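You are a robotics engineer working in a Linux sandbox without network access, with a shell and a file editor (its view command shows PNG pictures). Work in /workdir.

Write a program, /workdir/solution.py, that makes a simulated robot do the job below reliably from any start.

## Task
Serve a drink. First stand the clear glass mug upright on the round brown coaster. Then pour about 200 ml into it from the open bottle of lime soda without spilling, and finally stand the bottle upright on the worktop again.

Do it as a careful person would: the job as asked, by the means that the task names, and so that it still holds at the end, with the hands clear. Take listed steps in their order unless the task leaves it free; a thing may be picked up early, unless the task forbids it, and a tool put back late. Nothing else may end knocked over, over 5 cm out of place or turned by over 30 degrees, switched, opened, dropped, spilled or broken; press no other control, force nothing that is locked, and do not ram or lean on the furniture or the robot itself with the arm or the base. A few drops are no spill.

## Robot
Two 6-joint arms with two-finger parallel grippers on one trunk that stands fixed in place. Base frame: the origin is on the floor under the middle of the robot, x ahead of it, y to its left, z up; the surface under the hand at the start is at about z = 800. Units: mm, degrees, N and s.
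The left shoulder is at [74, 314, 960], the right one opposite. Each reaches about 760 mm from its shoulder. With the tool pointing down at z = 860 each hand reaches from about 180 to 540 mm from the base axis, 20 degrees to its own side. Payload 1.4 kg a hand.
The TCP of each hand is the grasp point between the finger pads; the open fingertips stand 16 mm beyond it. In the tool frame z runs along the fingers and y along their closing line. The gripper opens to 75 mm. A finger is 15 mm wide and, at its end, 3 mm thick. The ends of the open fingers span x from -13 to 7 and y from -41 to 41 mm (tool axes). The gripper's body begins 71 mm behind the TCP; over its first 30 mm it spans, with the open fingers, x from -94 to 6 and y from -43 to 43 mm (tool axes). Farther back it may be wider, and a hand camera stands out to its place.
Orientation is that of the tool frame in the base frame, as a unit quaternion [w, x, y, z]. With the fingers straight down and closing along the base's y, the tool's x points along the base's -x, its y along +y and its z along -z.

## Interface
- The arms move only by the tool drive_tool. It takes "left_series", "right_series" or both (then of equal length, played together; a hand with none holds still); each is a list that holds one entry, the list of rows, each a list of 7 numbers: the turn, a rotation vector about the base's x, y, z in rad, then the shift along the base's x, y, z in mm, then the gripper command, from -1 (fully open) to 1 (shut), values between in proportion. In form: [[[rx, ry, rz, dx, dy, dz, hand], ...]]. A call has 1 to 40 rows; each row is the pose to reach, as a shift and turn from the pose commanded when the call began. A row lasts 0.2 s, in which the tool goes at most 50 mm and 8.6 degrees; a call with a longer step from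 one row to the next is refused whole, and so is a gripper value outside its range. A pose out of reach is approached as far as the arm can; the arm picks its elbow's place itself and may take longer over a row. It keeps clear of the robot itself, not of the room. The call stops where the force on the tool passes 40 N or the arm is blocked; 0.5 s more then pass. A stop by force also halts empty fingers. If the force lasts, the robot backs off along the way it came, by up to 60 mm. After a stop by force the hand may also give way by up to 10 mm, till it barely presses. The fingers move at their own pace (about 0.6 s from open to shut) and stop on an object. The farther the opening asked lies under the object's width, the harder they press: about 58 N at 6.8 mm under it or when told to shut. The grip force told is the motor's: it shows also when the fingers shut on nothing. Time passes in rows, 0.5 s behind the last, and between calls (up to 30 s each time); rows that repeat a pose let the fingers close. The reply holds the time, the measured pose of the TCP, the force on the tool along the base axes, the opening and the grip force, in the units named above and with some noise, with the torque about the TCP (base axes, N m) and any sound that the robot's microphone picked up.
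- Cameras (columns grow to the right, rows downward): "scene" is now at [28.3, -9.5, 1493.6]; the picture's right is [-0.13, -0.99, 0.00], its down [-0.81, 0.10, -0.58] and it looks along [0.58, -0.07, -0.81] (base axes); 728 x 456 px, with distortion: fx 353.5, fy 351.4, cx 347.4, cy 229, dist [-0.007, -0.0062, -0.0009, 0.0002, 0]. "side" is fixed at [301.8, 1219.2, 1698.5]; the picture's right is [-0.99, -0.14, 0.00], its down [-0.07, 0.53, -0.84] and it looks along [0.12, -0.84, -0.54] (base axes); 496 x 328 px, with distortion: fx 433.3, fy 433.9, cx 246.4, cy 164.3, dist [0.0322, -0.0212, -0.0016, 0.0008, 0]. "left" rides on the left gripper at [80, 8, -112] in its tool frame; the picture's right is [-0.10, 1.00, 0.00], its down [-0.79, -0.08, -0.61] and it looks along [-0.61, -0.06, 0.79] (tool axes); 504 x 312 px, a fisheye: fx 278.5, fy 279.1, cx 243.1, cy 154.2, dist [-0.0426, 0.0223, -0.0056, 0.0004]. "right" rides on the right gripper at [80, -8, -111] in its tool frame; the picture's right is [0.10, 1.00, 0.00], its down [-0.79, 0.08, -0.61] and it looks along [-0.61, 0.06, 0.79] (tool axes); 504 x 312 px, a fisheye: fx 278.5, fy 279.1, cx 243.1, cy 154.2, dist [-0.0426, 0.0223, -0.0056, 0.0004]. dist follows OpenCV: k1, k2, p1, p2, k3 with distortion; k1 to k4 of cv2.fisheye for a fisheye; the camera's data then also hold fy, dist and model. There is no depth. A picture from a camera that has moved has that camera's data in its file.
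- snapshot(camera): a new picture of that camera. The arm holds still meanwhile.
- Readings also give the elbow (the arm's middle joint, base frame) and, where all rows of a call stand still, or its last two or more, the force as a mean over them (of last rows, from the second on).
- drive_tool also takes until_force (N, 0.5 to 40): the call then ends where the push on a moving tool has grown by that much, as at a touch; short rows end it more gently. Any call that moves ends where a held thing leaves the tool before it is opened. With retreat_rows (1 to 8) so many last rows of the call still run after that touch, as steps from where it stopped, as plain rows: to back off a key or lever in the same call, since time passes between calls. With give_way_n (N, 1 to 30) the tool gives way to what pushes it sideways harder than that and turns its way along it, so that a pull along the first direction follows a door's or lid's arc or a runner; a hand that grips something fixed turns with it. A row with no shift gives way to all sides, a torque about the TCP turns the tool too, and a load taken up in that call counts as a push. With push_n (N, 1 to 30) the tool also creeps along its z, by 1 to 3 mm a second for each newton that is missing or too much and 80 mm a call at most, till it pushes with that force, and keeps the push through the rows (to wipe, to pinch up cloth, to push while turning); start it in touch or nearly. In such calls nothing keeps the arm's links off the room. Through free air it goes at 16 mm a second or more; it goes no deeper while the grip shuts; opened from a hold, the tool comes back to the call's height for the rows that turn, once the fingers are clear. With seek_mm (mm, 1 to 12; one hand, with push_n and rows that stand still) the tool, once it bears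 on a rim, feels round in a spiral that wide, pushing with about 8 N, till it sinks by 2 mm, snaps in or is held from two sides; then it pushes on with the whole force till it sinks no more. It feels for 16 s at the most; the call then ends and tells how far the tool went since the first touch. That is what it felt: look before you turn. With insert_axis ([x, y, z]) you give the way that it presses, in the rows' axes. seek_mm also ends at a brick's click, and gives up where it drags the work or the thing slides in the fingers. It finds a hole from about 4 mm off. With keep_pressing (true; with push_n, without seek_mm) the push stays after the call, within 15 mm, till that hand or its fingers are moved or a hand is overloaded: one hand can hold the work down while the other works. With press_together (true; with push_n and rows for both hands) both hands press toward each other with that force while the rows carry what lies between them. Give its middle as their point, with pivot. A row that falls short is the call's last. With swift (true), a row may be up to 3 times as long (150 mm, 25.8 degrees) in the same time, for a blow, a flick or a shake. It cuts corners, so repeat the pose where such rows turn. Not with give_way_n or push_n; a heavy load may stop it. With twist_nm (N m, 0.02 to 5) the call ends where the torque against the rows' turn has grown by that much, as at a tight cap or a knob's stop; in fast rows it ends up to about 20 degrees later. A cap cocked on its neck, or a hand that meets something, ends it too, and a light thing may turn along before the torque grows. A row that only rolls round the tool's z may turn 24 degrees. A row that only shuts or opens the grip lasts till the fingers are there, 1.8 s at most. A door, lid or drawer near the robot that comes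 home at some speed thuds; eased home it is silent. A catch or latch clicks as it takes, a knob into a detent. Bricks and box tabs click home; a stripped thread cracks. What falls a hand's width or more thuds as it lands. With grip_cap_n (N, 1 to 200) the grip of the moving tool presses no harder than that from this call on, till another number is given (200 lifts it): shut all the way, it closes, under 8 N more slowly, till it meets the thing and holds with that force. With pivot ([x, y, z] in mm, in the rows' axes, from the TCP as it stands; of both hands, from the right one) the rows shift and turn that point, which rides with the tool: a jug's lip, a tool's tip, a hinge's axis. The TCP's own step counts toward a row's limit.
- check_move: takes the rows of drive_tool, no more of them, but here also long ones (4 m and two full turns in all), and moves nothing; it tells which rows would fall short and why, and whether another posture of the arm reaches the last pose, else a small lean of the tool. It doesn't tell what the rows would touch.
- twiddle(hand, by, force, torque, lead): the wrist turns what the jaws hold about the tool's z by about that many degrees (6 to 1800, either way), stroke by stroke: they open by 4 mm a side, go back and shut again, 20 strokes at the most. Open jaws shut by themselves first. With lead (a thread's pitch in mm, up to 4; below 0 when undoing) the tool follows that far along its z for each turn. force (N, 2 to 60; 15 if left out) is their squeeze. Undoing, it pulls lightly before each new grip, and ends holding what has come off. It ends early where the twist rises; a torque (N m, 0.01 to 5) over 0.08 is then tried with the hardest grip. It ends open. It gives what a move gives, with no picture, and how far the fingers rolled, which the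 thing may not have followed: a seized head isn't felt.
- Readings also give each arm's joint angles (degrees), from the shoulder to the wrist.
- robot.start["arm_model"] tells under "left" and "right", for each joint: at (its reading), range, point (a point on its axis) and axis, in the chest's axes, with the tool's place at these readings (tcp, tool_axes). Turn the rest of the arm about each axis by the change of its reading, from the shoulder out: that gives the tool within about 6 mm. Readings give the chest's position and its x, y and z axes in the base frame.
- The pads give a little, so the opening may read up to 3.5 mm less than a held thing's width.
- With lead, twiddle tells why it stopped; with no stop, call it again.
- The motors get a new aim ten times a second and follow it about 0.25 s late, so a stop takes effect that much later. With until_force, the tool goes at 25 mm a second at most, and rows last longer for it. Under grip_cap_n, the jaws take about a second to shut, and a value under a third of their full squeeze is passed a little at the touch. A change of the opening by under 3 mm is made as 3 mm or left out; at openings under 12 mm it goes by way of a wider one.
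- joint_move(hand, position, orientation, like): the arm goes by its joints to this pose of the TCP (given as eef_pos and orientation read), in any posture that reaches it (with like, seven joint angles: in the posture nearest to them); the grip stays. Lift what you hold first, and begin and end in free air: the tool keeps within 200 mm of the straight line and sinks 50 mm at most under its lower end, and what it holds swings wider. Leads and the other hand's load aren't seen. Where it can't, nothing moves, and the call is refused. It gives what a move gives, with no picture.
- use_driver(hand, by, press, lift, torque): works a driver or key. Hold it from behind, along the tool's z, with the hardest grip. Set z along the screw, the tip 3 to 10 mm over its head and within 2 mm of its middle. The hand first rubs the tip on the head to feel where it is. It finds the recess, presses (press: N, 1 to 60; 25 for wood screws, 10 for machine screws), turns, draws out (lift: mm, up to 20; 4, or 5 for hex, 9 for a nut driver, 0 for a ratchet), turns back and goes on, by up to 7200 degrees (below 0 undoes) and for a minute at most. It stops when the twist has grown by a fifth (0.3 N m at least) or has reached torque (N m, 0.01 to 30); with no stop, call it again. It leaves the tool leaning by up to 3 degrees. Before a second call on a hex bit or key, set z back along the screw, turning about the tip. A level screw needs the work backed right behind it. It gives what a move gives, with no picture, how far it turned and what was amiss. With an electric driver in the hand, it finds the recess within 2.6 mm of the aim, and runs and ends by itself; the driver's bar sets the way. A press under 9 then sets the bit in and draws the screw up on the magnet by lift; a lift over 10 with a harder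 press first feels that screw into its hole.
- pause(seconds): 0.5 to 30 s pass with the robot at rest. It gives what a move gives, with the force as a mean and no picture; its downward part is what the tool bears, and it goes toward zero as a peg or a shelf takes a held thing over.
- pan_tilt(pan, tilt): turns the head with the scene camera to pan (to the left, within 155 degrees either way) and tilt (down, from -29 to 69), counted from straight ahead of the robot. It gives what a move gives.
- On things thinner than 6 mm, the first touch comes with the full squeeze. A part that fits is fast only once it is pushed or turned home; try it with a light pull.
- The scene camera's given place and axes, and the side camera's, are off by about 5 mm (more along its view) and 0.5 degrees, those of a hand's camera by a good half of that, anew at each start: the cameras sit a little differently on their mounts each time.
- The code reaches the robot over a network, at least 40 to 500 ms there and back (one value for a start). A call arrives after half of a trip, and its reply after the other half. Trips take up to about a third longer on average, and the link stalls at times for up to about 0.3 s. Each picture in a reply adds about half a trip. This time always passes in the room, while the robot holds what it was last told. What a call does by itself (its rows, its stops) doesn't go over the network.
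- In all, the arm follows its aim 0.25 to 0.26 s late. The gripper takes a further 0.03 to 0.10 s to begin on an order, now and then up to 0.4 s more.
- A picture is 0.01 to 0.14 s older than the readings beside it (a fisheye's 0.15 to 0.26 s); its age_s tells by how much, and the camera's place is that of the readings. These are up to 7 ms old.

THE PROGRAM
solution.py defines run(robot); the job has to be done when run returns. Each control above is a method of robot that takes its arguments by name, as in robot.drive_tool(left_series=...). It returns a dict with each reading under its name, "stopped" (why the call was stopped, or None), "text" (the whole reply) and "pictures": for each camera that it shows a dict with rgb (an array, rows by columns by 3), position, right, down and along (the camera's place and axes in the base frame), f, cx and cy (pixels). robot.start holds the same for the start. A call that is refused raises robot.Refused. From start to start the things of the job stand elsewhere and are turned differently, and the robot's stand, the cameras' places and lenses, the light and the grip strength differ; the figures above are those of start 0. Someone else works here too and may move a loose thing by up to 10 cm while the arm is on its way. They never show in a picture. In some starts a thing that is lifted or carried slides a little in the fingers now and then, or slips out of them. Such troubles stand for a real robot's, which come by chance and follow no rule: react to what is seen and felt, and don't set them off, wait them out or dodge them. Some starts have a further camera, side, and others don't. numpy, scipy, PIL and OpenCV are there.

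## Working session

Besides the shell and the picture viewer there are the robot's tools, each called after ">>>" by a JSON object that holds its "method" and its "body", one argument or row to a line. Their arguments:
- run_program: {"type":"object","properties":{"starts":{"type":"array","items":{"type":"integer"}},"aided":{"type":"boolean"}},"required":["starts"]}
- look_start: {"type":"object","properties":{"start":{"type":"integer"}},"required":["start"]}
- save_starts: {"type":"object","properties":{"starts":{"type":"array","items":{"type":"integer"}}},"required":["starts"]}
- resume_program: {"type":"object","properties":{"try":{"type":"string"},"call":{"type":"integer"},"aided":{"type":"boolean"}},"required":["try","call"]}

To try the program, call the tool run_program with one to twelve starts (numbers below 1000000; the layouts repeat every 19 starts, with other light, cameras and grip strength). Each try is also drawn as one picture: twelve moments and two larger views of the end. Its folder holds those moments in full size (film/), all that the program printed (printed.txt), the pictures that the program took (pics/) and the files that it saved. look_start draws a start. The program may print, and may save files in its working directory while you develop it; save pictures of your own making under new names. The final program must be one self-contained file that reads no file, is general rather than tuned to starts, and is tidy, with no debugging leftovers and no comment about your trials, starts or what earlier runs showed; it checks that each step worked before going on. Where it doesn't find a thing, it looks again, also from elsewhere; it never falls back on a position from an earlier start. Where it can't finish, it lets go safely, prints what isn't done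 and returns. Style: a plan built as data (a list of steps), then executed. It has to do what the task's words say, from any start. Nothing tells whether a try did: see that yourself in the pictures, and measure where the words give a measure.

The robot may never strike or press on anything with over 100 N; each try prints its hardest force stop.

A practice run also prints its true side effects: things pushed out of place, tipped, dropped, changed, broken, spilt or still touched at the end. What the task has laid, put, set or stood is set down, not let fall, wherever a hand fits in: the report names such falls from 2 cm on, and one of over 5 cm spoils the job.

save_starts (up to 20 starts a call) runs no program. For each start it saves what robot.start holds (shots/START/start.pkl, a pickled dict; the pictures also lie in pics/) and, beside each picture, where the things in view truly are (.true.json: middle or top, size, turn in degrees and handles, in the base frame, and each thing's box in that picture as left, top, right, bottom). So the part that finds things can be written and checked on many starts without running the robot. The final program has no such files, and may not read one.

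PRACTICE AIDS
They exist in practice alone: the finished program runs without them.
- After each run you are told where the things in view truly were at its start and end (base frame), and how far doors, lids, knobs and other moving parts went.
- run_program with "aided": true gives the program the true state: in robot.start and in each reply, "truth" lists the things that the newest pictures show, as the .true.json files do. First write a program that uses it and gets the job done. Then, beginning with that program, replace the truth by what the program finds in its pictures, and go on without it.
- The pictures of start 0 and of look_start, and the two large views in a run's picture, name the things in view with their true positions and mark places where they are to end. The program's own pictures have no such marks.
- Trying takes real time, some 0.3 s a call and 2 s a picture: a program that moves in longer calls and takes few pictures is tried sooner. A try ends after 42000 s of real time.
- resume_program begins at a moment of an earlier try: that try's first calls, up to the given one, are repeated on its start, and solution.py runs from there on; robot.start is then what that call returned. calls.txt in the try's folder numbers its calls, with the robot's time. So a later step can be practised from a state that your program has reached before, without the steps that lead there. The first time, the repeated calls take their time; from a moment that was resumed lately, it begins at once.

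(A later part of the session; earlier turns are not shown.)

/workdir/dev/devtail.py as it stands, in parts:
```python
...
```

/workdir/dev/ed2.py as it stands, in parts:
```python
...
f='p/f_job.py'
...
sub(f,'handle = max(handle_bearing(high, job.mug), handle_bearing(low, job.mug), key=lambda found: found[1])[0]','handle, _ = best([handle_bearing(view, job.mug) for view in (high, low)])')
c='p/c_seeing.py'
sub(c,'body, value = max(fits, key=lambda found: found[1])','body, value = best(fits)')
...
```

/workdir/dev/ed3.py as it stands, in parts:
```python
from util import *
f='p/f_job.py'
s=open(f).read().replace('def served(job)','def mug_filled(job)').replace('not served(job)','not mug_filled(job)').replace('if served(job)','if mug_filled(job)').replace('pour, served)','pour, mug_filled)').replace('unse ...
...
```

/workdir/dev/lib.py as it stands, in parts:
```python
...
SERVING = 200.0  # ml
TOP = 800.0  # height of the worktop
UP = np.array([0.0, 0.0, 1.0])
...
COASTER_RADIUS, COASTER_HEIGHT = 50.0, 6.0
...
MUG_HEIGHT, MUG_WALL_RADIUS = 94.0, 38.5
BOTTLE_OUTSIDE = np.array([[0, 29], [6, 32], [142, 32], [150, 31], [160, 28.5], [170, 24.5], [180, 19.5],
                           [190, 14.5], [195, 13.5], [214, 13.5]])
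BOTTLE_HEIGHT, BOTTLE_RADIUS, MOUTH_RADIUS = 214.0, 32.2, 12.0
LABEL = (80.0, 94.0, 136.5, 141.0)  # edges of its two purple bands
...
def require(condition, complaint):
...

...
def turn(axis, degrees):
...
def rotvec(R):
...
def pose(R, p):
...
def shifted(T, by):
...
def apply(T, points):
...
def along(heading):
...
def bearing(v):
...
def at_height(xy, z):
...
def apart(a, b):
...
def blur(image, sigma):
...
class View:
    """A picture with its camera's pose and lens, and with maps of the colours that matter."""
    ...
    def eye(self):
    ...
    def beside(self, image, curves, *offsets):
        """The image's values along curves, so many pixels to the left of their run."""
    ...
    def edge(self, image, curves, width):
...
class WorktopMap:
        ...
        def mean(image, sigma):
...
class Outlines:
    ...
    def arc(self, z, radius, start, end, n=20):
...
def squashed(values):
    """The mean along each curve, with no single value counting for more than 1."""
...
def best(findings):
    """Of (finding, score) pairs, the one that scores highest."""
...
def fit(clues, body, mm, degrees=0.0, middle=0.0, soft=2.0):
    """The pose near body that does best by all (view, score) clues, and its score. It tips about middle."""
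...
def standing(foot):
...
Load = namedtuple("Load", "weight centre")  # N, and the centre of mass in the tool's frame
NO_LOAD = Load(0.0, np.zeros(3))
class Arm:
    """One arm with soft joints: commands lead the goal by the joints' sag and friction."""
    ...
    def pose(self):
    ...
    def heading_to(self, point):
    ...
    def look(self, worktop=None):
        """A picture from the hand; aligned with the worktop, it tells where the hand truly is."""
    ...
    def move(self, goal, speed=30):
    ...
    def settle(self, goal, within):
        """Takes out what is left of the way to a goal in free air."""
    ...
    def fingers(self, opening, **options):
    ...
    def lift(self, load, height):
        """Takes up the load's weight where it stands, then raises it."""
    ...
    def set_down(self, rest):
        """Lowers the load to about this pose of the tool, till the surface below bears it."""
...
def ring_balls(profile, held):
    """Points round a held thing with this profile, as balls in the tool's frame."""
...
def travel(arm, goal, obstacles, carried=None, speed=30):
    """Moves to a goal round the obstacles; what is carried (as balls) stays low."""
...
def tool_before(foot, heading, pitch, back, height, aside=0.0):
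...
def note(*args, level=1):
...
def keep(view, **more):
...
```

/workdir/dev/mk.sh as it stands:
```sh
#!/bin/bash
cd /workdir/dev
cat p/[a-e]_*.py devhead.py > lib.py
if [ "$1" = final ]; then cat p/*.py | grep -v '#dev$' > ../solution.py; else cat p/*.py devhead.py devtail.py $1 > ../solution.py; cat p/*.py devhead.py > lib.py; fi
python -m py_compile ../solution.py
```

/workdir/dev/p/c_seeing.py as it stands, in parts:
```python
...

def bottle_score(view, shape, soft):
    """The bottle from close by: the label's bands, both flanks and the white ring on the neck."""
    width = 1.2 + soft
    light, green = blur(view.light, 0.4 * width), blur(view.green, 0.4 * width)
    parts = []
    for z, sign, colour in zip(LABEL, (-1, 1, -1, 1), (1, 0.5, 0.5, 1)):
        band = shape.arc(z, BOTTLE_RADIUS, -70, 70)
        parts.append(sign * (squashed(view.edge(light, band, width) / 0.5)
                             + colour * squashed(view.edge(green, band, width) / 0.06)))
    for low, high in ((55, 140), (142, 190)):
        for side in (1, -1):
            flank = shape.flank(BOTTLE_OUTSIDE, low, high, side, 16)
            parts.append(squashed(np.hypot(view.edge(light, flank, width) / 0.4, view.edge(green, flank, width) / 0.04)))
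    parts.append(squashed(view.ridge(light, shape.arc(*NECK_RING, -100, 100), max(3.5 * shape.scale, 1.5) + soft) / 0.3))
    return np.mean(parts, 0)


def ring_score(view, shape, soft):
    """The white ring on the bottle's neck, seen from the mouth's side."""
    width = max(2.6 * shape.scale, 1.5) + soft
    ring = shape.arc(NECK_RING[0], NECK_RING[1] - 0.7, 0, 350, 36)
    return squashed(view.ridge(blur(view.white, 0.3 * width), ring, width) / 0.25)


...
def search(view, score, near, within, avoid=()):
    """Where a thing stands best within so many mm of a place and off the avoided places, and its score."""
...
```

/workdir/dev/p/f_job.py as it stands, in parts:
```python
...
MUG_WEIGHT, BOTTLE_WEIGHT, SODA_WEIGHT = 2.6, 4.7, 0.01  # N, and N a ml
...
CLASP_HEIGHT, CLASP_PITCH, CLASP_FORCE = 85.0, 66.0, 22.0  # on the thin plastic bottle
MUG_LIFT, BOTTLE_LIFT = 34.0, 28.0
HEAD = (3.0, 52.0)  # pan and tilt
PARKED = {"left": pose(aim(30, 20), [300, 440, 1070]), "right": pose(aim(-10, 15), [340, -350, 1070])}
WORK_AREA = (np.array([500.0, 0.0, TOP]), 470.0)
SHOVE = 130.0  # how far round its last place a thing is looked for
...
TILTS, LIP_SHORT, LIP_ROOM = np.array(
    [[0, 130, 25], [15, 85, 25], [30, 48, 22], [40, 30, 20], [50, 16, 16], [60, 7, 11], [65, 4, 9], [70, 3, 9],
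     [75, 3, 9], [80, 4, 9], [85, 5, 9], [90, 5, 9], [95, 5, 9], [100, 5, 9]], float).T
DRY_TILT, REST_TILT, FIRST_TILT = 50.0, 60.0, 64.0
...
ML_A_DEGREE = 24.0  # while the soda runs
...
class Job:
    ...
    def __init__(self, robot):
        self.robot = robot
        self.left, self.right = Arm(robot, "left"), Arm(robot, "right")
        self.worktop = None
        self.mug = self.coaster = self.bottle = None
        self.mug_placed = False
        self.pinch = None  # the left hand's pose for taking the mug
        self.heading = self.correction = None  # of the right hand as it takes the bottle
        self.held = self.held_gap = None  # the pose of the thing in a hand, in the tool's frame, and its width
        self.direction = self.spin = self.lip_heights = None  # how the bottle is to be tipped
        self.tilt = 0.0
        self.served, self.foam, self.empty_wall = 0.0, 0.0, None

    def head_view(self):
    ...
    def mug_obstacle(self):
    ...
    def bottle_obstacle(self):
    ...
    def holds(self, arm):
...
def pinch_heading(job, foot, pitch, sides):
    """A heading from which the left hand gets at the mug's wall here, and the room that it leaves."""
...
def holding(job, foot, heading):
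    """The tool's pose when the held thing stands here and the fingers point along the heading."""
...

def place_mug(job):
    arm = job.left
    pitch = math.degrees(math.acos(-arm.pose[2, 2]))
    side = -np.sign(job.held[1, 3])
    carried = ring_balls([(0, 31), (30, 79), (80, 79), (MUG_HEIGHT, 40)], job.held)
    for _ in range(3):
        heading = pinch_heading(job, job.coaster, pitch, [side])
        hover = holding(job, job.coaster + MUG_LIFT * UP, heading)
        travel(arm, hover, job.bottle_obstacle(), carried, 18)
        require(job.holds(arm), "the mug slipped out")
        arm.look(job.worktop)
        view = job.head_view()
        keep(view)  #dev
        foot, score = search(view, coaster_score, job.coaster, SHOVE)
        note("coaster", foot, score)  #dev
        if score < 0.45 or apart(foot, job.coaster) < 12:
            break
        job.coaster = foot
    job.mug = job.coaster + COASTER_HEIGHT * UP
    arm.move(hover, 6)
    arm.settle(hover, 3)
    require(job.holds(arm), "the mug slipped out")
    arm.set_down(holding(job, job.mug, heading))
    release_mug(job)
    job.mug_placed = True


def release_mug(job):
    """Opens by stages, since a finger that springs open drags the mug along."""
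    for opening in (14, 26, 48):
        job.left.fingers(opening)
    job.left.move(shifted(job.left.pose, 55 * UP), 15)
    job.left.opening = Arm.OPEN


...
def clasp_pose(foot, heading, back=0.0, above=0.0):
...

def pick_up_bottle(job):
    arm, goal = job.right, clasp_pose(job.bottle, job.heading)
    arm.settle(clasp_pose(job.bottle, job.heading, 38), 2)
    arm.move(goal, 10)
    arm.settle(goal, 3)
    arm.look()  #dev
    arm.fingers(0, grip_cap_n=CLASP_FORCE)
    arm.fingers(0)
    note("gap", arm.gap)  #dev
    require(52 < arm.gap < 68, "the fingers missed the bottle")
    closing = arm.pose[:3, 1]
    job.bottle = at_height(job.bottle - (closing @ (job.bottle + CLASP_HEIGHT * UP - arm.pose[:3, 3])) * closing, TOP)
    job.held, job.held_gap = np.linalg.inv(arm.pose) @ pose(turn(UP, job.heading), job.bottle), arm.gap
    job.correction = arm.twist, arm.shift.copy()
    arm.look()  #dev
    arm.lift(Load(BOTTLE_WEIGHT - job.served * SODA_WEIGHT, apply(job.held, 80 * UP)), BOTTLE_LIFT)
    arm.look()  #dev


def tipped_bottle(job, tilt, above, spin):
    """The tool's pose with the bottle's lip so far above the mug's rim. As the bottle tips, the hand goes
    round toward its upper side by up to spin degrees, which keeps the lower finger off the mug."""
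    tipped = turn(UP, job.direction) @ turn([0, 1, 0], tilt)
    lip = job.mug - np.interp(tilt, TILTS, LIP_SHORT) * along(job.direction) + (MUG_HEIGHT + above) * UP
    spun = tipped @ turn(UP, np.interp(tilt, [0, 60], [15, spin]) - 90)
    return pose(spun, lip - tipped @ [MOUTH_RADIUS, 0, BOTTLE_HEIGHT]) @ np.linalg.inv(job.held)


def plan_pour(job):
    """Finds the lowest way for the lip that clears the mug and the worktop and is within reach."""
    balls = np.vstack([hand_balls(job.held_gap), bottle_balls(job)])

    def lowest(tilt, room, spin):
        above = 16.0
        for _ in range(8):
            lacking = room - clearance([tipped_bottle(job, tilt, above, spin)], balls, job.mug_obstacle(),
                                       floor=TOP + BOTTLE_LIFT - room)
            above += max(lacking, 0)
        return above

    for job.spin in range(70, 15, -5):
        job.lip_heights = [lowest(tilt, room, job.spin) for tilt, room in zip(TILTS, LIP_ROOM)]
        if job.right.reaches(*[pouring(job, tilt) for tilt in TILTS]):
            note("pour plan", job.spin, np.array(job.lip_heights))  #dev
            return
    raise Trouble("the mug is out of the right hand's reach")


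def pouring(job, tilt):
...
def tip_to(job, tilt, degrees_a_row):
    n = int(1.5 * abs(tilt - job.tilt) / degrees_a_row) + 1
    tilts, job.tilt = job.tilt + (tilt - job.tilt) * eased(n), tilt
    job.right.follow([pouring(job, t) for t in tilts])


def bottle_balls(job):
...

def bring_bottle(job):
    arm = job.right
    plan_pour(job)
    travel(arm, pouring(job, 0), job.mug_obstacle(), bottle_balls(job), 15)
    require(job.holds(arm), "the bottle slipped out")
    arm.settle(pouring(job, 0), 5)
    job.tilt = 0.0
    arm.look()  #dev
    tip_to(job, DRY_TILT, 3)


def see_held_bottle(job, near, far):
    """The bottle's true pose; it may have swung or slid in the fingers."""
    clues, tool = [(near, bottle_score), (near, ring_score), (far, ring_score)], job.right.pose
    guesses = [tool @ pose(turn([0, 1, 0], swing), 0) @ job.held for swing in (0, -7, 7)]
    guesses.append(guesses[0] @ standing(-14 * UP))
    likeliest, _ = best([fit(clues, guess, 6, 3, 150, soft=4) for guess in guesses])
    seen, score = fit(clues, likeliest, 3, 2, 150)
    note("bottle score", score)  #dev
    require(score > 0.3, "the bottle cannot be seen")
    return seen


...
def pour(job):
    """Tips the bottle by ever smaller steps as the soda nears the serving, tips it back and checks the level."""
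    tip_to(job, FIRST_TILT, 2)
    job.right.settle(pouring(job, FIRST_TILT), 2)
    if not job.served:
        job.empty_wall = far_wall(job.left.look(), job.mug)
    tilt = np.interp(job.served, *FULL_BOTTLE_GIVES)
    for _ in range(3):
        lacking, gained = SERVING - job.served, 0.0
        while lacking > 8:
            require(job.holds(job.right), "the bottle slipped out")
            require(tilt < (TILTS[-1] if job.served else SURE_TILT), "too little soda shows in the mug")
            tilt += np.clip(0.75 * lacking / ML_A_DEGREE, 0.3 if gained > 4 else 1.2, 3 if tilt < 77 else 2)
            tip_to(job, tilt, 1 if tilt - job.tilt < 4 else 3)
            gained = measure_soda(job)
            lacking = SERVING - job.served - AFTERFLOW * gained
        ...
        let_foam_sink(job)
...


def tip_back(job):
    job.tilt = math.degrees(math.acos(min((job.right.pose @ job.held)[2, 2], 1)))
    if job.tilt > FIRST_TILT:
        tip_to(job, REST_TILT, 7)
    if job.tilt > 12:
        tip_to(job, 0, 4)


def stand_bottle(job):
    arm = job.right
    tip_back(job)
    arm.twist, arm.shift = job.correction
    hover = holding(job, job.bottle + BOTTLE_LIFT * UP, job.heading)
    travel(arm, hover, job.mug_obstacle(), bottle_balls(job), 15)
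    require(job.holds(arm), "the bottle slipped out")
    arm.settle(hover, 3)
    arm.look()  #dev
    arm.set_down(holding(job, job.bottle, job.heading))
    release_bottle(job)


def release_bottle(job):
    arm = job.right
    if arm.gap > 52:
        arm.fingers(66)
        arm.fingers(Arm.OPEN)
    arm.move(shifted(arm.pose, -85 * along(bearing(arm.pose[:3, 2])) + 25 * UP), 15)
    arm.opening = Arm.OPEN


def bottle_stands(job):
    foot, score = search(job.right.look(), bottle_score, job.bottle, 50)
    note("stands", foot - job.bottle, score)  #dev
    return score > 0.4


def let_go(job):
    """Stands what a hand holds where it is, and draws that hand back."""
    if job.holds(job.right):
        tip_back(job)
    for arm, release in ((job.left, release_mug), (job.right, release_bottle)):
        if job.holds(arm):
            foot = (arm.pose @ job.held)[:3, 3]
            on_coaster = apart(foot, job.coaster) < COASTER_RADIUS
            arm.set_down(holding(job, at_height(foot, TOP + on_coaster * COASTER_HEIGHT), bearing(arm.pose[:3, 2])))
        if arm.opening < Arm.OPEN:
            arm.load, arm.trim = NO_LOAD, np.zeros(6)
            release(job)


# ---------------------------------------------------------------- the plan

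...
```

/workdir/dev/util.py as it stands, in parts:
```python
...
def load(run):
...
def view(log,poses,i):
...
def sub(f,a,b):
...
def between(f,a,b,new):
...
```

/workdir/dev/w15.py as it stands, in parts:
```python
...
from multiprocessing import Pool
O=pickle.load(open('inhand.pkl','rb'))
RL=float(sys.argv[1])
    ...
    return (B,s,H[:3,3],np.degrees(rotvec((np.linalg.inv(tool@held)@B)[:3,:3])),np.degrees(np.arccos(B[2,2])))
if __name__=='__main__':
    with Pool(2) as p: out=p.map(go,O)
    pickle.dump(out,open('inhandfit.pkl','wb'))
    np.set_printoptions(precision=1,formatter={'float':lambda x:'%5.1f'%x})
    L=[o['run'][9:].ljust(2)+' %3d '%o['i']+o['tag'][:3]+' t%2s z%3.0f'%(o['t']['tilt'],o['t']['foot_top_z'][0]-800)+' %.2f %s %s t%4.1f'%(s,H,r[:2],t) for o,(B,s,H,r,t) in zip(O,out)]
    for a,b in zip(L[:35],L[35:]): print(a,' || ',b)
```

```bash
cd /workdir/dev; cat > w19.py <<'E'
from util import *; from lib import *
from multiprocessing import Pool
import time
O=pickle.load(open('inhand.pkl','rb'))
def grip_score(view, shape, soft):
    width = 1.5 + soft
    light, green, violet = (blur(m, 0.4 * width) for m in (view.light, view.green, np.maximum(-view.green, 0)))
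    parts = [weight * squashed(view.edge(violet, shape.arc(z, BOTTLE_RADIUS, -68, 68, 24), width) / 0.06)
             for z, weight in zip(LABEL, (2, -2, 1, -1))]
    parts.append(2 * squashed(view.beside(violet, shape.arc(np.mean(LABEL[:2]), BOTTLE_RADIUS, -68, 68, 24), 0)[0] / 0.05))
    for low, high in ((25, 76), (80, 135)):
        for side in (1, -1):
            flank = shape.flank(BOTTLE_OUTSIDE, low, high, side, 20)
            parts.append(squashed(np.hypot(view.edge(light, flank, width) / 0.4, view.edge(green, flank, width) / 0.04)))
    return np.mean(parts, 0)
def mk(o):
    v=View(o['p']); v.pose=o['pose']; v.rgb0=o['p']['rgb']; return v
def go(o):
    t0=time.process_time()
    v=mk(o); tool=v.pose@np.linalg.inv(o['mount'])
    h,p=(85,66) if o['run']>='012' else (90,68)
    held=np.linalg.inv(tool_before(np.zeros(3),0,p,0,h))
    clues=[(v,grip_score)]
    F=[fit(clues,tool@held@standing([4-sl/3,0,-sl]),(5,5,7),4,87,soft=6) for sl in (0,15,30,45,60)]
    B,s=best(F); B,s=fit(clues,B,1.5,2,87,soft=1)
    H=np.linalg.inv(B)@tool
    return (B,s,H[:3,3],np.degrees(rotvec((np.linalg.inv(tool@held)@B)[:3,:3])),np.degrees(np.arccos(B[2,2])),[f[1] for f in F],time.process_time()-t0)
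if __name__=='__main__':
    with Pool(2) as p: out=p.map(go,O)
    pickle.dump(out,open('inhandfit.pkl','wb'))
    np.set_printoptions(precision=1,formatter={'float':lambda x:'%5.1f'%x})
    for o,(B,s,H,r,t,fs,dt) in zip(O,out):
        print(o['run'][9:].ljust(2)+' %3d '%o['i']+o['tag'][:3]+' t%2s z%3.0f'%(o['t']['tilt'],o['t']['foot_top_z'][0]-800)+' %.2f %s %s t%4.1f'%(s,H,r[:2],t),' '.join('%2.0f'%(100*f) for f in fs),'%.1f'%dt)
E
python w19.py
```

```text
0   45 pic t 0 z  0 0.75 [ -7.4  -3.6  88.3] [  0.7  -2.3] t 2.5 75 75 25 27 27 1.0
0   47 pic t 0 z 29 0.77 [ -7.3  -3.6  88.2] [  0.5  -2.5] t 3.3 77 77 76 28 28 1.0
0   50 bri t 2 z 24 0.75 [ -8.0  -4.4  88.0] [ -0.5  -2.8] t 3.3 74 75 63 28 28 1.0
0   99 sta t 2 z 24 0.75 [ -7.5  -3.9  90.2] [  0.5  -9.4] t 3.6 75 75 28 74 22 0.9
1   44 pic t 0 z  0 0.75 [ -7.3  -0.7  89.2] [  0.2  -2.1] t 2.4 75 75 26 74 19 0.9
1   46 pic t 0 z 25 0.75 [ -6.9  -0.6  89.1] [  0.5  -2.3] t 3.0 75 75 29 73 30 0.9
1   49 bri t 0 z 25 0.74 [ -7.0   0.0  88.7] [  1.1  -2.9] t 3.7 74 74 22 45 19 0.8
1   87 sta t 3 z 24 0.77 [ -7.9  -0.7  88.8] [  0.4  -2.7] t 2.8 77 77 27 69 30 0.9
11  51 pic t 0 z  0 0.71 [ -5.9   3.0  90.2] [ -0.3  -2.7] t 3.4 71 71 26 71 28 0.9
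11  54 pic t 1 z 24 0.73 [ -6.2   3.0  90.0] [ -0.4  -2.9] t 3.1 73 73 28 73 29 1.0
11  57 bri t 1 z 25 0.71 [ -6.0   2.9  89.9] [ -0.6  -2.9] t 3.5 71 71 25 20 28 1.0
11 160 pic t 0 z  0 0.72 [-10.3   2.7  85.4] [ -0.7  -3.8] t 3.5 72 72 24 28 29 0.9
11 163 pic t 0 z 27 0.70 [-11.1   3.0  85.7] [ -0.1  -2.1] t 1.8 70 70 69 25 27 0.9
11 165 bri t 1 z 22 0.72 [-10.1   2.7  85.7] [ -0.5  -3.1] t 2.5 72 72 24 20 20 0.9
11 261 sta t 2 z 24 0.71 [-10.0   2.8  85.6] [ -0.5  -3.9] t 4.0 71 71 71 26 28 0.9
12  93 pic t 0 z  0 0.71 [ -7.9  -0.1  87.7] [  0.2  -2.6] t 3.1 71 71 27 31 31 0.8
12  96 pic t 1 z 26 0.70 [ -7.9  -0.2  87.9] [  0.3  -2.3] t 3.0 70 70 27 31 29 0.8
12  98 bri t 1 z 27 0.72 [ -8.1  -0.3  91.3] [  0.4  -2.6] t 3.6 72 72 72 72 24 0.8
12 134 pic t 0 z  0 0.74 [ -8.3   0.1  85.5] [ -0.3  -3.4] t 3.4 74 74 74 30 29 0.8
12 136 pic t 1 z 21 0.72 [ -7.0  -0.2  87.6] [  0.1  -3.5] t 3.4 72 72 67 69 30 0.8
12 138 bri t 1 z 24 0.74 [ -6.1  -0.2  87.7] [  0.3  -3.7] t 3.8 74 74 73 28 19 0.8
12 187 sta t 2 z 24 0.70 [ -6.8  -0.2  87.6] [  0.2  -4.0] t 3.5 70 70 27 30 30 0.8
13  54 pic t 0 z  0 0.70 [ -8.9  -1.3  86.7] [  0.5  -4.2] t 4.1 70 70 23 52 16 0.8
13  57 pic t 1 z 30 0.71 [ -9.2  -1.1  86.5] [  0.6  -4.7] t 5.2 71 71 25 66 14 0.9
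13  59 bri t 0 z 29 0.75 [ -9.7  -1.4  86.5] [  0.4  -4.2] t 5.0 75 75 25 46 19 0.8
13 105 sta t 3 z 24 0.70 [ -6.8  -1.5  89.0] [  1.4  -7.4] t 4.4 70 70 25 60 25 0.8
18  50 pic t 0 z  0 0.73 [ -6.1   2.4  90.5] [ -0.9  -2.8] t 2.9 73 73 24 49 27 0.9
18  53 pic t 1 z 24 0.73 [ -7.1   2.7  90.3] [ -0.4  -2.6] t 2.3 73 73 25 39 27 0.8
18  55 bri t 1 z 24 0.77 [ -5.7   3.0  90.4] [  0.4  -3.2] t 2.7 77 77 28 27 30 0.8
18 101 sta t 6 z 20 0.75 [ -6.7   2.5  92.0] [ -0.2  -7.9] t 7.8 75 75 75 42 30 0.8
5   51 pic t 0 z  0 0.72 [ -6.2   0.6  89.5] [  0.4  -2.7] t 2.7 72 72 64 23 25 0.8
5   54 pic t 1 z 22 0.72 [ -6.3   0.6  89.7] [  0.3  -2.5] t 1.8 72 71 24 34 23 0.9
5   57 bri t 0 z 25 0.73 [ -4.9   0.8  89.5] [  0.7  -3.8] t 3.9 73 73 22 72 26 0.9
5  115 sta t 9 z 17 0.73 [ -9.1   1.0  93.3] [  0.2  -7.1] t10.9 73 73 73 66 23 0.8
9   46 pic t 0 z  0 0.75 [ -7.5  -2.4  88.0] [  0.2  -2.4] t 2.1 75 75 29 71 30 0.8
9   49 pic t 1 z 24 0.76 [ -7.8  -2.4  88.0] [  0.2  -2.3] t 1.5 76 76 63 63 30 0.9
9   51 bri t 1 z 27 0.72 [ -7.9  -2.3  87.9] [  0.1  -2.8] t 2.4 72 72 24 21 26 0.8
9  108 sta t 3 z 24 0.74 [ -7.8  -2.3  88.1] [  0.1  -2.4] t 5.2 74 73 73 29 29 0.9
19  51 pic t 0 z  0 0.74 [-10.3   0.2  82.0] [  0.3  -3.2] t 3.0 74 74 74 28 24 0.8
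19  53 pic t 1 z 21 0.74 [ -6.3   0.3  89.9] [  0.6  -3.3] t 3.7 74 74 74 74 28 0.9
19  58 bri t10 z -3 0.64 [  2.4   0.9 132.7] [  0.4   9.9] t 5.0 44 50 64 64 64 0.9
19  70 put t 4 z -1 0.74 [  4.2  -0.1 136.3] [  0.2   2.2] t 3.7 50 47 68 74 73 0.9
19  99 pic t 0 z  0 0.75 [ -9.6   0.3  82.8] [  0.1  -3.2] t 3.1 75 75 27 19 29 0.9
19 101 pic t 0 z 27 0.73 [ -9.3   0.2  83.0] [  0.2  -2.4] t 2.9 73 73 26 28 27 0.9
19 104 bri t 1 z 27 0.75 [ -9.2   0.3  83.0] [  0.1  -2.9] t 3.1 75 75 27 74 30 0.8
19 149 sta t 3 z 24 0.70 [ -8.9   0.4  83.4] [  0.0  -2.9] t 4.8 70 70 26 27 29 0.9
21  49 pic t 0 z  0 0.72 [ -8.1  -1.1  85.4] [  0.7  -2.5] t 2.8 72 72 27 46 28 0.9
21  51 pic t 0 z 29 0.70 [ -8.2  -1.1  85.2] [  0.7  -3.0] t 3.7 70 70 27 20 28 0.8
21  54 bri t 0 z 26 0.71 [ -7.5  -0.9  85.4] [  1.1  -3.0] t 3.6 71 71 26 69 29 0.9
21 101 sta t 4 z 16 0.71 [ -9.5  -1.2  93.1] [ -0.3  -4.6] t 5.8 71 71 71 22 27 0.9
22  50 pic t 0 z  0 0.75 [ -6.7  -1.9  83.6] [ -0.2  -2.3] t 2.1 75 75 31 75 32 0.9
22  52 pic t 1 z 22 0.75 [ -6.9  -1.8  83.7] [  0.1  -1.9] t 1.6 75 75 32 35 35 0.9
22  55 bri t 0 z 27 0.80 [ -6.8  -2.1  83.4] [  0.0  -3.1] t 2.8 80 80 29 33 35 0.9
22  90 sta t 3 z 24 0.71 [ -8.8  -1.8  83.9] [  0.1  -2.4] t 3.2 71 71 32 70 33 0.9
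23  50 pic t 0 z  0 0.73 [ -8.9  -0.3  82.7] [ -0.2  -3.1] t 2.8 73 73 29 62 31 0.9
23  52 pic t 1 z 22 0.71 [ -8.5   0.2  82.8] [  0.5  -3.3] t 2.7 71 71 29 55 32 0.9
23  54 bri t 1 z 23 0.74 [ -8.5   0.2  82.8] [  0.5  -3.3] t 2.7 74 74 29 32 20 0.9
23  91 sta t 6 z 25 0.72 [ -8.4   0.2  83.0] [  0.4  -2.9] t 7.0 72 72 71 72 32 0.9
25  54 pic t 0 z  0 0.78 [ -7.4   2.2  84.5] [  0.9  -2.8] t 3.0 78 77 29 77 22 0.9
25  59 pic t 0 z  0 0.74 [ 13.0   1.5 133.0] [  0.6   3.0] t 1.1 52 52 74 73 74 0.9
25  64 bri t 3 z -1 0.72 [ 14.0   1.2 132.8] [ -0.7   5.0] t 3.3 55 55 71 71 71 0.9
25  76 put t14 z -3 0.62 [ 12.1   2.6 131.6] [  0.7  13.7] t 9.5 31 61 62 62 62 1.0
26 102 pic t 0 z  0 0.71 [ -7.2  -1.3  81.6] [  0.0  -3.0] t 2.7 71 71 71 28 25 1.0
26 107 pic t 0 z  0 0.71 [ 13.2  -2.3 128.5] [  0.1   3.6] t 0.2 45 52 71 71 71 0.9
26 112 bri t 4 z -1 0.67 [ 12.9   1.5 128.0] [ -0.3   5.2] t 3.0 28 50 67 67 65 0.9
26 124 put t 2 z  0 0.69 [ 14.9  -2.0 132.2] [  0.8   3.0] t 1.8 50 26 68 68 69 0.9
26 156 pic t 0 z  0 0.70 [ -7.0  -0.9  82.6] [ -0.1  -1.6] t 1.6 70 70 67 28 29 1.0
26 159 pic t 0 z 27 0.71 [ -7.4  -0.9  82.7] [  0.2  -1.0] t 1.3 71 71 71 28 29 0.9
26 162 bri t 0 z 20 0.72 [ -4.7  -0.9  89.3] [  0.1  -3.9] t 4.0 72 72 72 71 24 0.9
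26 200 sta t 3 z 19 0.72 [ -5.3  -0.9  89.6] [  0.3  -3.0] t 3.3 72 72 72 72 27 1.0
```

```bash
cd /workdir/dev; cp -r p p_012; cat > ed4.py <<'E'
from util import *
c='p/c_seeing.py'; f='p/f_job.py'
sub(c,'''def ring_score(view, shape, soft):''','''def grip_score(view, shape, soft):
    """The bottle from the hand that holds it: the label's bands, which are the least green, and the flanks."""
    width = 1.5 + soft
    light, green, violet = (blur(m, 0.4 * width) for m in (view.light, view.green, np.maximum(-view.green, 0)))
    middle, *edges = (shape.arc(z, BOTTLE_RADIUS, -68, 68, 24) for z in (np.mean(LABEL[:2]), *LABEL))
    parts = [weight * squashed(view.edge(violet, edge, width) / 0.06) for edge, weight in zip(edges, (2, -2, 1, -1))]
    parts.append(2 * squashed(view.beside(violet, middle, 0)[0] / 0.05))
    for low, high in ((25, 76), (80, 135)):
        parts += [outlined(view, light, green, shape.flank(BOTTLE_OUTSIDE, low, high, side, 20), width)
                  for side in (1, -1)]
    return np.mean(parts, 0)


def ring_score(view, shape, soft):''')
sub(c,'''        for side in (1, -1):
            flank = shape.flank(BOTTLE_OUTSIDE, low, high, side, 16)
            parts.append(squashed(np.hypot(view.edge(light, flank, width) / 0.4, view.edge(green, flank, width) / 0.04)))
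''','''        parts += [outlined(view, light, green, shape.flank(BOTTLE_OUTSIDE, low, high, side, 16), width)
                  for side in (1, -1)]
''')
sub(c,'''def bottle_score(view, shape, soft):''','''def outlined(view, light, green, curve, width):
    """How much lightness or colour changes across a curve, either way."""
    return squashed(np.hypot(view.edge(light, curve, width) / 0.4, view.edge(green, curve, width) / 0.04))


def bottle_score(view, shape, soft):''')

sub(f,'''        self.held = self.held_gap = None''','''        self.clasp = self.grip_bias = None  # how it sat in that hand then, and the camera's error in seeing that
        self.held = self.held_gap = None''')
sub(f,'''MUG_LIFT, BOTTLE_LIFT = 34.0, 28.0
''','''MUG_LIFT, BOTTLE_LIFT = 34.0, 28.0
MUG_OVERSHOOT = 5.0  # the hand swings outward by this much as the mug's weight leaves it
MOST_SLIDE = 15.0  # of the bottle in the fingers
''')
between(f,'def place_mug(job):','def release_mug(job):','''def resting(job, arm, above=0.0):
    """The tool's pose when the held thing is upright where it is now, this far above what is below it."""
    foot = (arm.pose @ job.held)[:3, 3]
    below = TOP + COASTER_HEIGHT * (apart(foot, job.coaster) < COASTER_RADIUS)
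    return holding(job, at_height(foot, below + above), bearing(arm.pose[:3, 2]))


def place_mug(job):
    arm = job.left
    pitch = math.degrees(math.acos(-arm.pose[2, 2]))
    side = -np.sign(job.held[1, 3])
    carried = ring_balls([(0, 31), (30, 79), (80, 79), (MUG_HEIGHT, 40)], job.held)
    for _ in range(3):
        heading = pinch_heading(job, job.coaster, pitch, [side])
        spot = job.coaster - MUG_OVERSHOOT * along(arm.heading_to(job.coaster))
        hover = holding(job, spot + MUG_LIFT * UP, heading)
        travel(arm, hover, job.bottle_obstacle(), carried, 18)
        require(job.holds(arm), "the mug slipped out")
        arm.look(job.worktop)
        view = job.head_view()
        keep(view)  #dev
        foot, score = search(view, coaster_score, job.coaster, SHOVE)
        note("coaster", foot, score)  #dev
        if score < 0.45 or apart(foot, job.coaster) < 12:
            break
        job.coaster = foot
    job.mug = job.coaster + COASTER_HEIGHT * UP
    arm.move(hover, 6)
    arm.settle(hover, 3)
    require(job.holds(arm), "the mug slipped out")
    arm.set_down(holding(job, spot + COASTER_HEIGHT * UP, heading))
    release_mug(job)
    job.mug_placed = True


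''')
between(f,'def pick_up_bottle(job):','def tipped_bottle(','''def see_grip(job):
    """The bottle's pose in the right hand, by that hand's camera; as it was, if it does not show well."""
    clues, tool = [(job.right.look(), grip_score)], job.right.pose
    guesses = [tool @ job.clasp @ standing([4 - down / 3, 0, -down]) for down in (0, 20, 40, 60)]
    likeliest, _ = best([fit(clues, guess, (5, 5, 7), 4, CLASP_HEIGHT, soft=6) for guess in guesses])
    seen, score = fit(clues, likeliest, 1.5, 2, CLASP_HEIGHT, soft=1)
    note("grip", score, np.linalg.inv(np.linalg.inv(tool) @ seen @ job.grip_bias)[:3, 3], np.degrees(rotvec((np.linalg.inv(tool @ job.clasp) @ seen @ job.grip_bias)[:3, :3])), "lean", math.degrees(math.acos(min(1, (seen @ job.grip_bias)[2, 2]))))  #dev
    return np.linalg.inv(tool) @ seen @ job.grip_bias if score > 0.5 else job.held


def grip_height(held):
    return np.linalg.inv(held)[2, 3]


def bottle_tilt(job):
    return math.degrees(math.acos(min((job.right.pose @ job.held)[2, 2], 1)))


def checked_grip(job):
    require(job.holds(job.right), "the bottle slipped out")
    held = see_grip(job)
    require(grip_height(held) < CLASP_HEIGHT + MOST_SLIDE, "the bottle slid down in the fingers")
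    return held


def pick_up_bottle(job):
    arm, goal = job.right, clasp_pose(job.bottle, job.heading)
    arm.settle(clasp_pose(job.bottle, job.heading, 38), 2)
    arm.move(goal, 10)
    arm.settle(goal, 3)
    arm.fingers(0, grip_cap_n=CLASP_FORCE)
    arm.fingers(0)
    note("gap", arm.gap)  #dev
    require(52 < arm.gap < 68, "the fingers missed the bottle")
    closing = arm.pose[:3, 1]
    job.bottle = at_height(job.bottle - (closing @ (job.bottle + CLASP_HEIGHT * UP - arm.pose[:3, 3])) * closing, TOP)
    job.held, job.held_gap = np.linalg.inv(arm.pose) @ pose(turn(UP, job.heading), job.bottle), arm.gap
    job.correction, job.clasp, job.grip_bias = (arm.twist, arm.shift.copy()), job.held, np.eye(4)
    job.grip_bias = np.linalg.inv(see_grip(job)) @ job.clasp
    arm.lift(Load(BOTTLE_WEIGHT - job.served * SODA_WEIGHT, apply(job.held, 80 * UP)), BOTTLE_LIFT)
    job.held = checked_grip(job)


''')
sub(f,'''    n = int(1.5 * abs(tilt - job.tilt) / degrees_a_row) + 1
''','''    n = max(int(1.5 * abs(tilt - job.tilt) / degrees_a_row) + 1, 2)
''')
sub(f,'''        job.lip_heights = [lowest(tilt, room, job.spin) for tilt, room in zip(TILTS, LIP_ROOM)]
''','''        job.lip_heights = np.array([lowest(tilt, room, job.spin) for tilt, room in zip(TILTS, LIP_ROOM)])
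''')
between(f,'def bring_bottle(job):','def see_held_bottle(','''def bring_bottle(job):
    arm = job.right
    plan_pour(job)
    travel(arm, pouring(job, 0), job.mug_obstacle(), bottle_balls(job), 15)
    job.held, job.tilt = checked_grip(job), 0.0
    plan_pour(job)
    arm.settle(pouring(job, 0), 5)
    tip_to(job, DRY_TILT, 3)
    checked_grip(job)


''')
sub(f,'''            tilt += np.clip(0.75 * lacking / ML_A_DEGREE, 0.3 if gained > 4 else 1.2, 3 if tilt < 77 else 2)
''','''            tilt += np.clip((SERVING + 10 - job.served - gained) / ML_A_DEGREE, 0.3, 3 if tilt < 77 else 2)
''')
between(f,'def tip_back(job):','def bottle_stands(','''def tip_back(job):
    """Turns the bottle upright beside the mug, on a way that is higher by as much as the bottle has slid."""
    job.tilt = bottle_tilt(job)
    if job.tilt > FIRST_TILT:
        tip_to(job, REST_TILT, 7)
    if job.tilt > 20:
        job.lip_heights += max(grip_height(see_grip(job)) - grip_height(job.held), 0)
        job.right.move(pouring(job, job.tilt), 8)
        tip_to(job, 0, 4)


def stand_bottle(job):
    """Carries the bottle back to its place and stands it there."""
    arm = job.right
    tip_back(job)
    arm.twist, arm.shift = job.correction
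    job.held = see_grip(job)
    if apart((arm.pose @ job.held)[:3, 3], job.bottle) > 30:
        arm.move(resting(job, arm, BOTTLE_LIFT), 8)
        hover = holding(job, job.bottle + BOTTLE_LIFT * UP, job.heading)
        travel(arm, hover, job.mug_obstacle(), bottle_balls(job), 15)
        require(job.holds(arm), "the bottle slipped out")
        arm.settle(hover, 3)
    set_bottle_down(job)
    release_bottle(job)


def set_bottle_down(job):
    """Stands the bottle where it is, and rights it if it is seen to lean."""
    arm = job.right
    job.held = see_grip(job)
    arm.set_down(resting(job, arm))
    for _ in range(3):
        job.held = see_grip(job)
        if bottle_tilt(job) < 6:
            break
        arm.move(resting(job, arm), 5)
    job.bottle = at_height((arm.pose @ job.held)[:3, 3], TOP)


def release_bottle(job):
    arm = job.right
    arm.fingers(66)
    arm.fingers(Arm.OPEN)
    arm.move(shifted(arm.pose, -85 * along(bearing(arm.pose[:3, 2])) + 25 * UP), 15)


''')
between(f,'def let_go(job):','# ---------------------------------------------------------------- the plan','''def let_go(job):
    """Stands what a hand holds where it is, and draws that hand back."""
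    if job.holds(job.left):
        job.left.set_down(resting(job, job.left))
    if job.holds(job.right):
        tip_back(job)
        set_bottle_down(job)
    for arm, release in ((job.left, release_mug), (job.right, release_bottle)):
        if arm.opening < Arm.OPEN:
            arm.load, arm.trim = NO_LOAD, np.zeros(6)
            release(job)


''')
E
python ed4.py && ./mk.sh x0.py && grep -n "np.array(job.lip_heights)" p/f_job.py; sed -n 1,200p /workdir/runs/012_start25/notes.txt | grep -v " L2 " | head -80; cat /workdir/runs/012_start25/calls.txt | sed -n 50,66p | cut -c1-150
```

```text
392:            note("pour plan", job.spin, np.array(job.lip_heights))  #dev
  1     0 L1 == clear the view
  5     8 L1 == find the mug, the coaster and the bottle
  7    10 L1 coaster [450.5 -38.4 800.0] 0.83
  7    10 L1 bottle [501.4 -224.0 800.0] 0.44
  7    10 L1 mug [584.6 134.5 800.0] 0.82 [432.0 -76.0 806.0] 0.27
  8    13 L1 == reach for the mug
 11    19 L1 align 0.65 24729 True
 11    19 L1 left twist [-1.4 0.7 -1.7] shift [-1.6 12.7 -1.5]
 11    19 L1 mug [588.3 134.7 800.0] 0.73
 13    22 L1 align 0.70 9820 True
 13    22 L1 left twist [-0.9 0.7 -1.3] shift [-1.6 14.6 -4.1]
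 13    22 L1 mug [636.1 159.4 800.0] 0.66
 15    25 L1 align 0.71 22970 True
 15    25 L1 left twist [-1.1 0.7 -1.4] shift [-2.2 10.0 -1.6]
 15    25 L1 mug [638.3 158.9 800.0] 0.74
 17    28 L1 align 0.66 10372 True
 17    28 L1 left twist [-0.4 0.8 -1.1] shift [-0.5 11.6 -4.6]
 17    28 L1 mug [639.1 159.5 800.0] 0.75
 17    28 L1 handle 48.00 (np.float64(42.0), np.float32(0.6579358)) (np.float64(48.0), np.float32(0.70218307))
 19    31 L1 last look [-4.2 1.2 -1.0] 0.42
 19    31 L1 == pick up the mug
 23    40 L1 gap 6.80
 25    43 L1 == stand the mug on the coaster
 27    49 L1 align 0.49 7373 True
 27    49 L1 left twist [-2.0 0.7 -1.3] shift [-1.3 14.1 -9.1]
 28    49 L1 coaster [449.5 -37.8 800.0] 0.50
 35    64 L1 == look at the mug on the coaster
 37    66 L1 align 0.55 8771 True
 37    66 L1 left twist [-1.4 1.2 -1.7] shift [-1.8 11.0 -6.1]
 37    66 L1 coaster [451.5 -41.3 800.0] 0.52
 37    66 L1 mug [466.8 -104.2 800.0] 0.49 [447.4 -43.5 806.0] 0.53
 37    66 L1 == reach for the bottle
 40    72 L1 align 0.69 11762 True
 40    72 L1 right twist [-1.0 2.2 -1.2] shift [3.9 8.1 -12.3]
 40    72 L1 bottle [500.6 -221.9 800.0] 0.95
 42    76 L1 bottle seen off [-2.6 -2.3 1.4] [-0.2 -0.5] 0.87
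 44    78 L1 bottle seen off [0.2 2.0 1.1] [-1.9 -0.6] 0.84
 48    82 L1 bottle seen off [-0.5 0.9 -0.6] [-0.7 -0.5] 0.80
 48    82 L1 == pick up the bottle
 54    92 L1 gap 59.50
 60    99 L1 == bring the bottle to the mug
 60    99 L1 pour plan 70 [142.0 142.4 128.9 105.1 83.0 61.4 50.7 43.1 37.5 30.9 24.3 18.0 16.0 16.0]
 66   113 L1 == aim the bottle
 71   117 L1 mug off [0.8 -1.6 0.0] 0.59
 71   117 L1 bottle score 0.18
 71   117 L1 TROUBLE aim the bottle the bottle cannot be seen
 71   117 L1 == put the bottle back
 82   146 L1 == let go
 82   146 L1 == draw the hands clear
 86   157 L1 == clear the view
 86   157 L1 == find the mug, the coaster and the bottle
 88   158 L1 coaster [449.4 -38.1 800.0] 0.69
 88   158 L1 bottle [569.5 -136.7 800.0] 0.10
 89   158 L1 align 0.63 23944 True
 89   158 L1 right twist [-1.7 2.1 -1.2] shift [1.9 13.7 -7.3]
 89   158 L1 bottle [505.9 -187.8 800.0] 0.14
 90   158 L1 align 0.76 20628 True
 90   158 L1 left twist [-0.5 0.4 -2.0] shift [-6.5 6.3 3.4]
 90   158 L1 bottle [843.8 226.9 800.0] 0.19
 90   158 L1 mug [715.7 400.5 800.0] 0.40 [407.3 -56.1 806.0] 0.00
 92   164 L1 align 0.93 33242 True
 92   164 L1 mug [530.8 -54.3 800.0] 0.45 [448.4 -42.5 806.0] 0.60
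 93   167 L1 == look at the mug on the coaster
 95   173 L1 align 0.37 8279 True
 95   173 L1 left twist [-1.6 1.9 -2.1] shift [-0.1 14.0 -2.8]
 95   173 L1 coaster [452.2 -42.1 800.0] 0.53
 95   173 L1 mug [454.2 -135.0 800.0] 0.46 [451.5 -48.4 806.0] 0.61
 97   175 L1 align 0.32 8164 False
 97   175 L1 coaster [452.2 -43.1 800.0] 0.54
 97   175 L1 mug [535.4 -31.2 800.0] 0.48 [449.9 -46.3 806.0] 0.55
 97   175 L1 == reach for the bottle
 98   178 L1 TROUBLE reach for the bottle the bottle cannot be reached
 98   178 L1 == let go
 98   178 L1 == draw the hands clear
100   184 L1 == clear the view
100   184 L1 == find the mug, the coaster and the bottle
102   185 L1 coaster [449.3 -38.1 800.0] 0.68
102   185 L1 bottle [531.3 -137.9 800.0] 0.10
103   185 L1 align 0.61 24071 True
103   185 L1 right twist [-1.6 2.1 -1.1] shift [1.6 14.1 -7.0]
50 87.3 s drive_tool
51 87.5 s snapshot
52 90.5 s drive_tool
53 92.1 s drive_tool
54 92.4 s snapshot
55 95.4 s drive_tool
56 96.6 s drive_tool
57 97.8 s drive_tool
58 99.0 s drive_tool
59 99.2 s snapshot
60 102.8 s drive_tool
61 104.5 s drive_tool
62 105.8 s drive_tool
63 106.9 s drive_tool
64 107.2 s snapshot
65 113.3 s drive_tool
66 114.5 s drive_tool
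```

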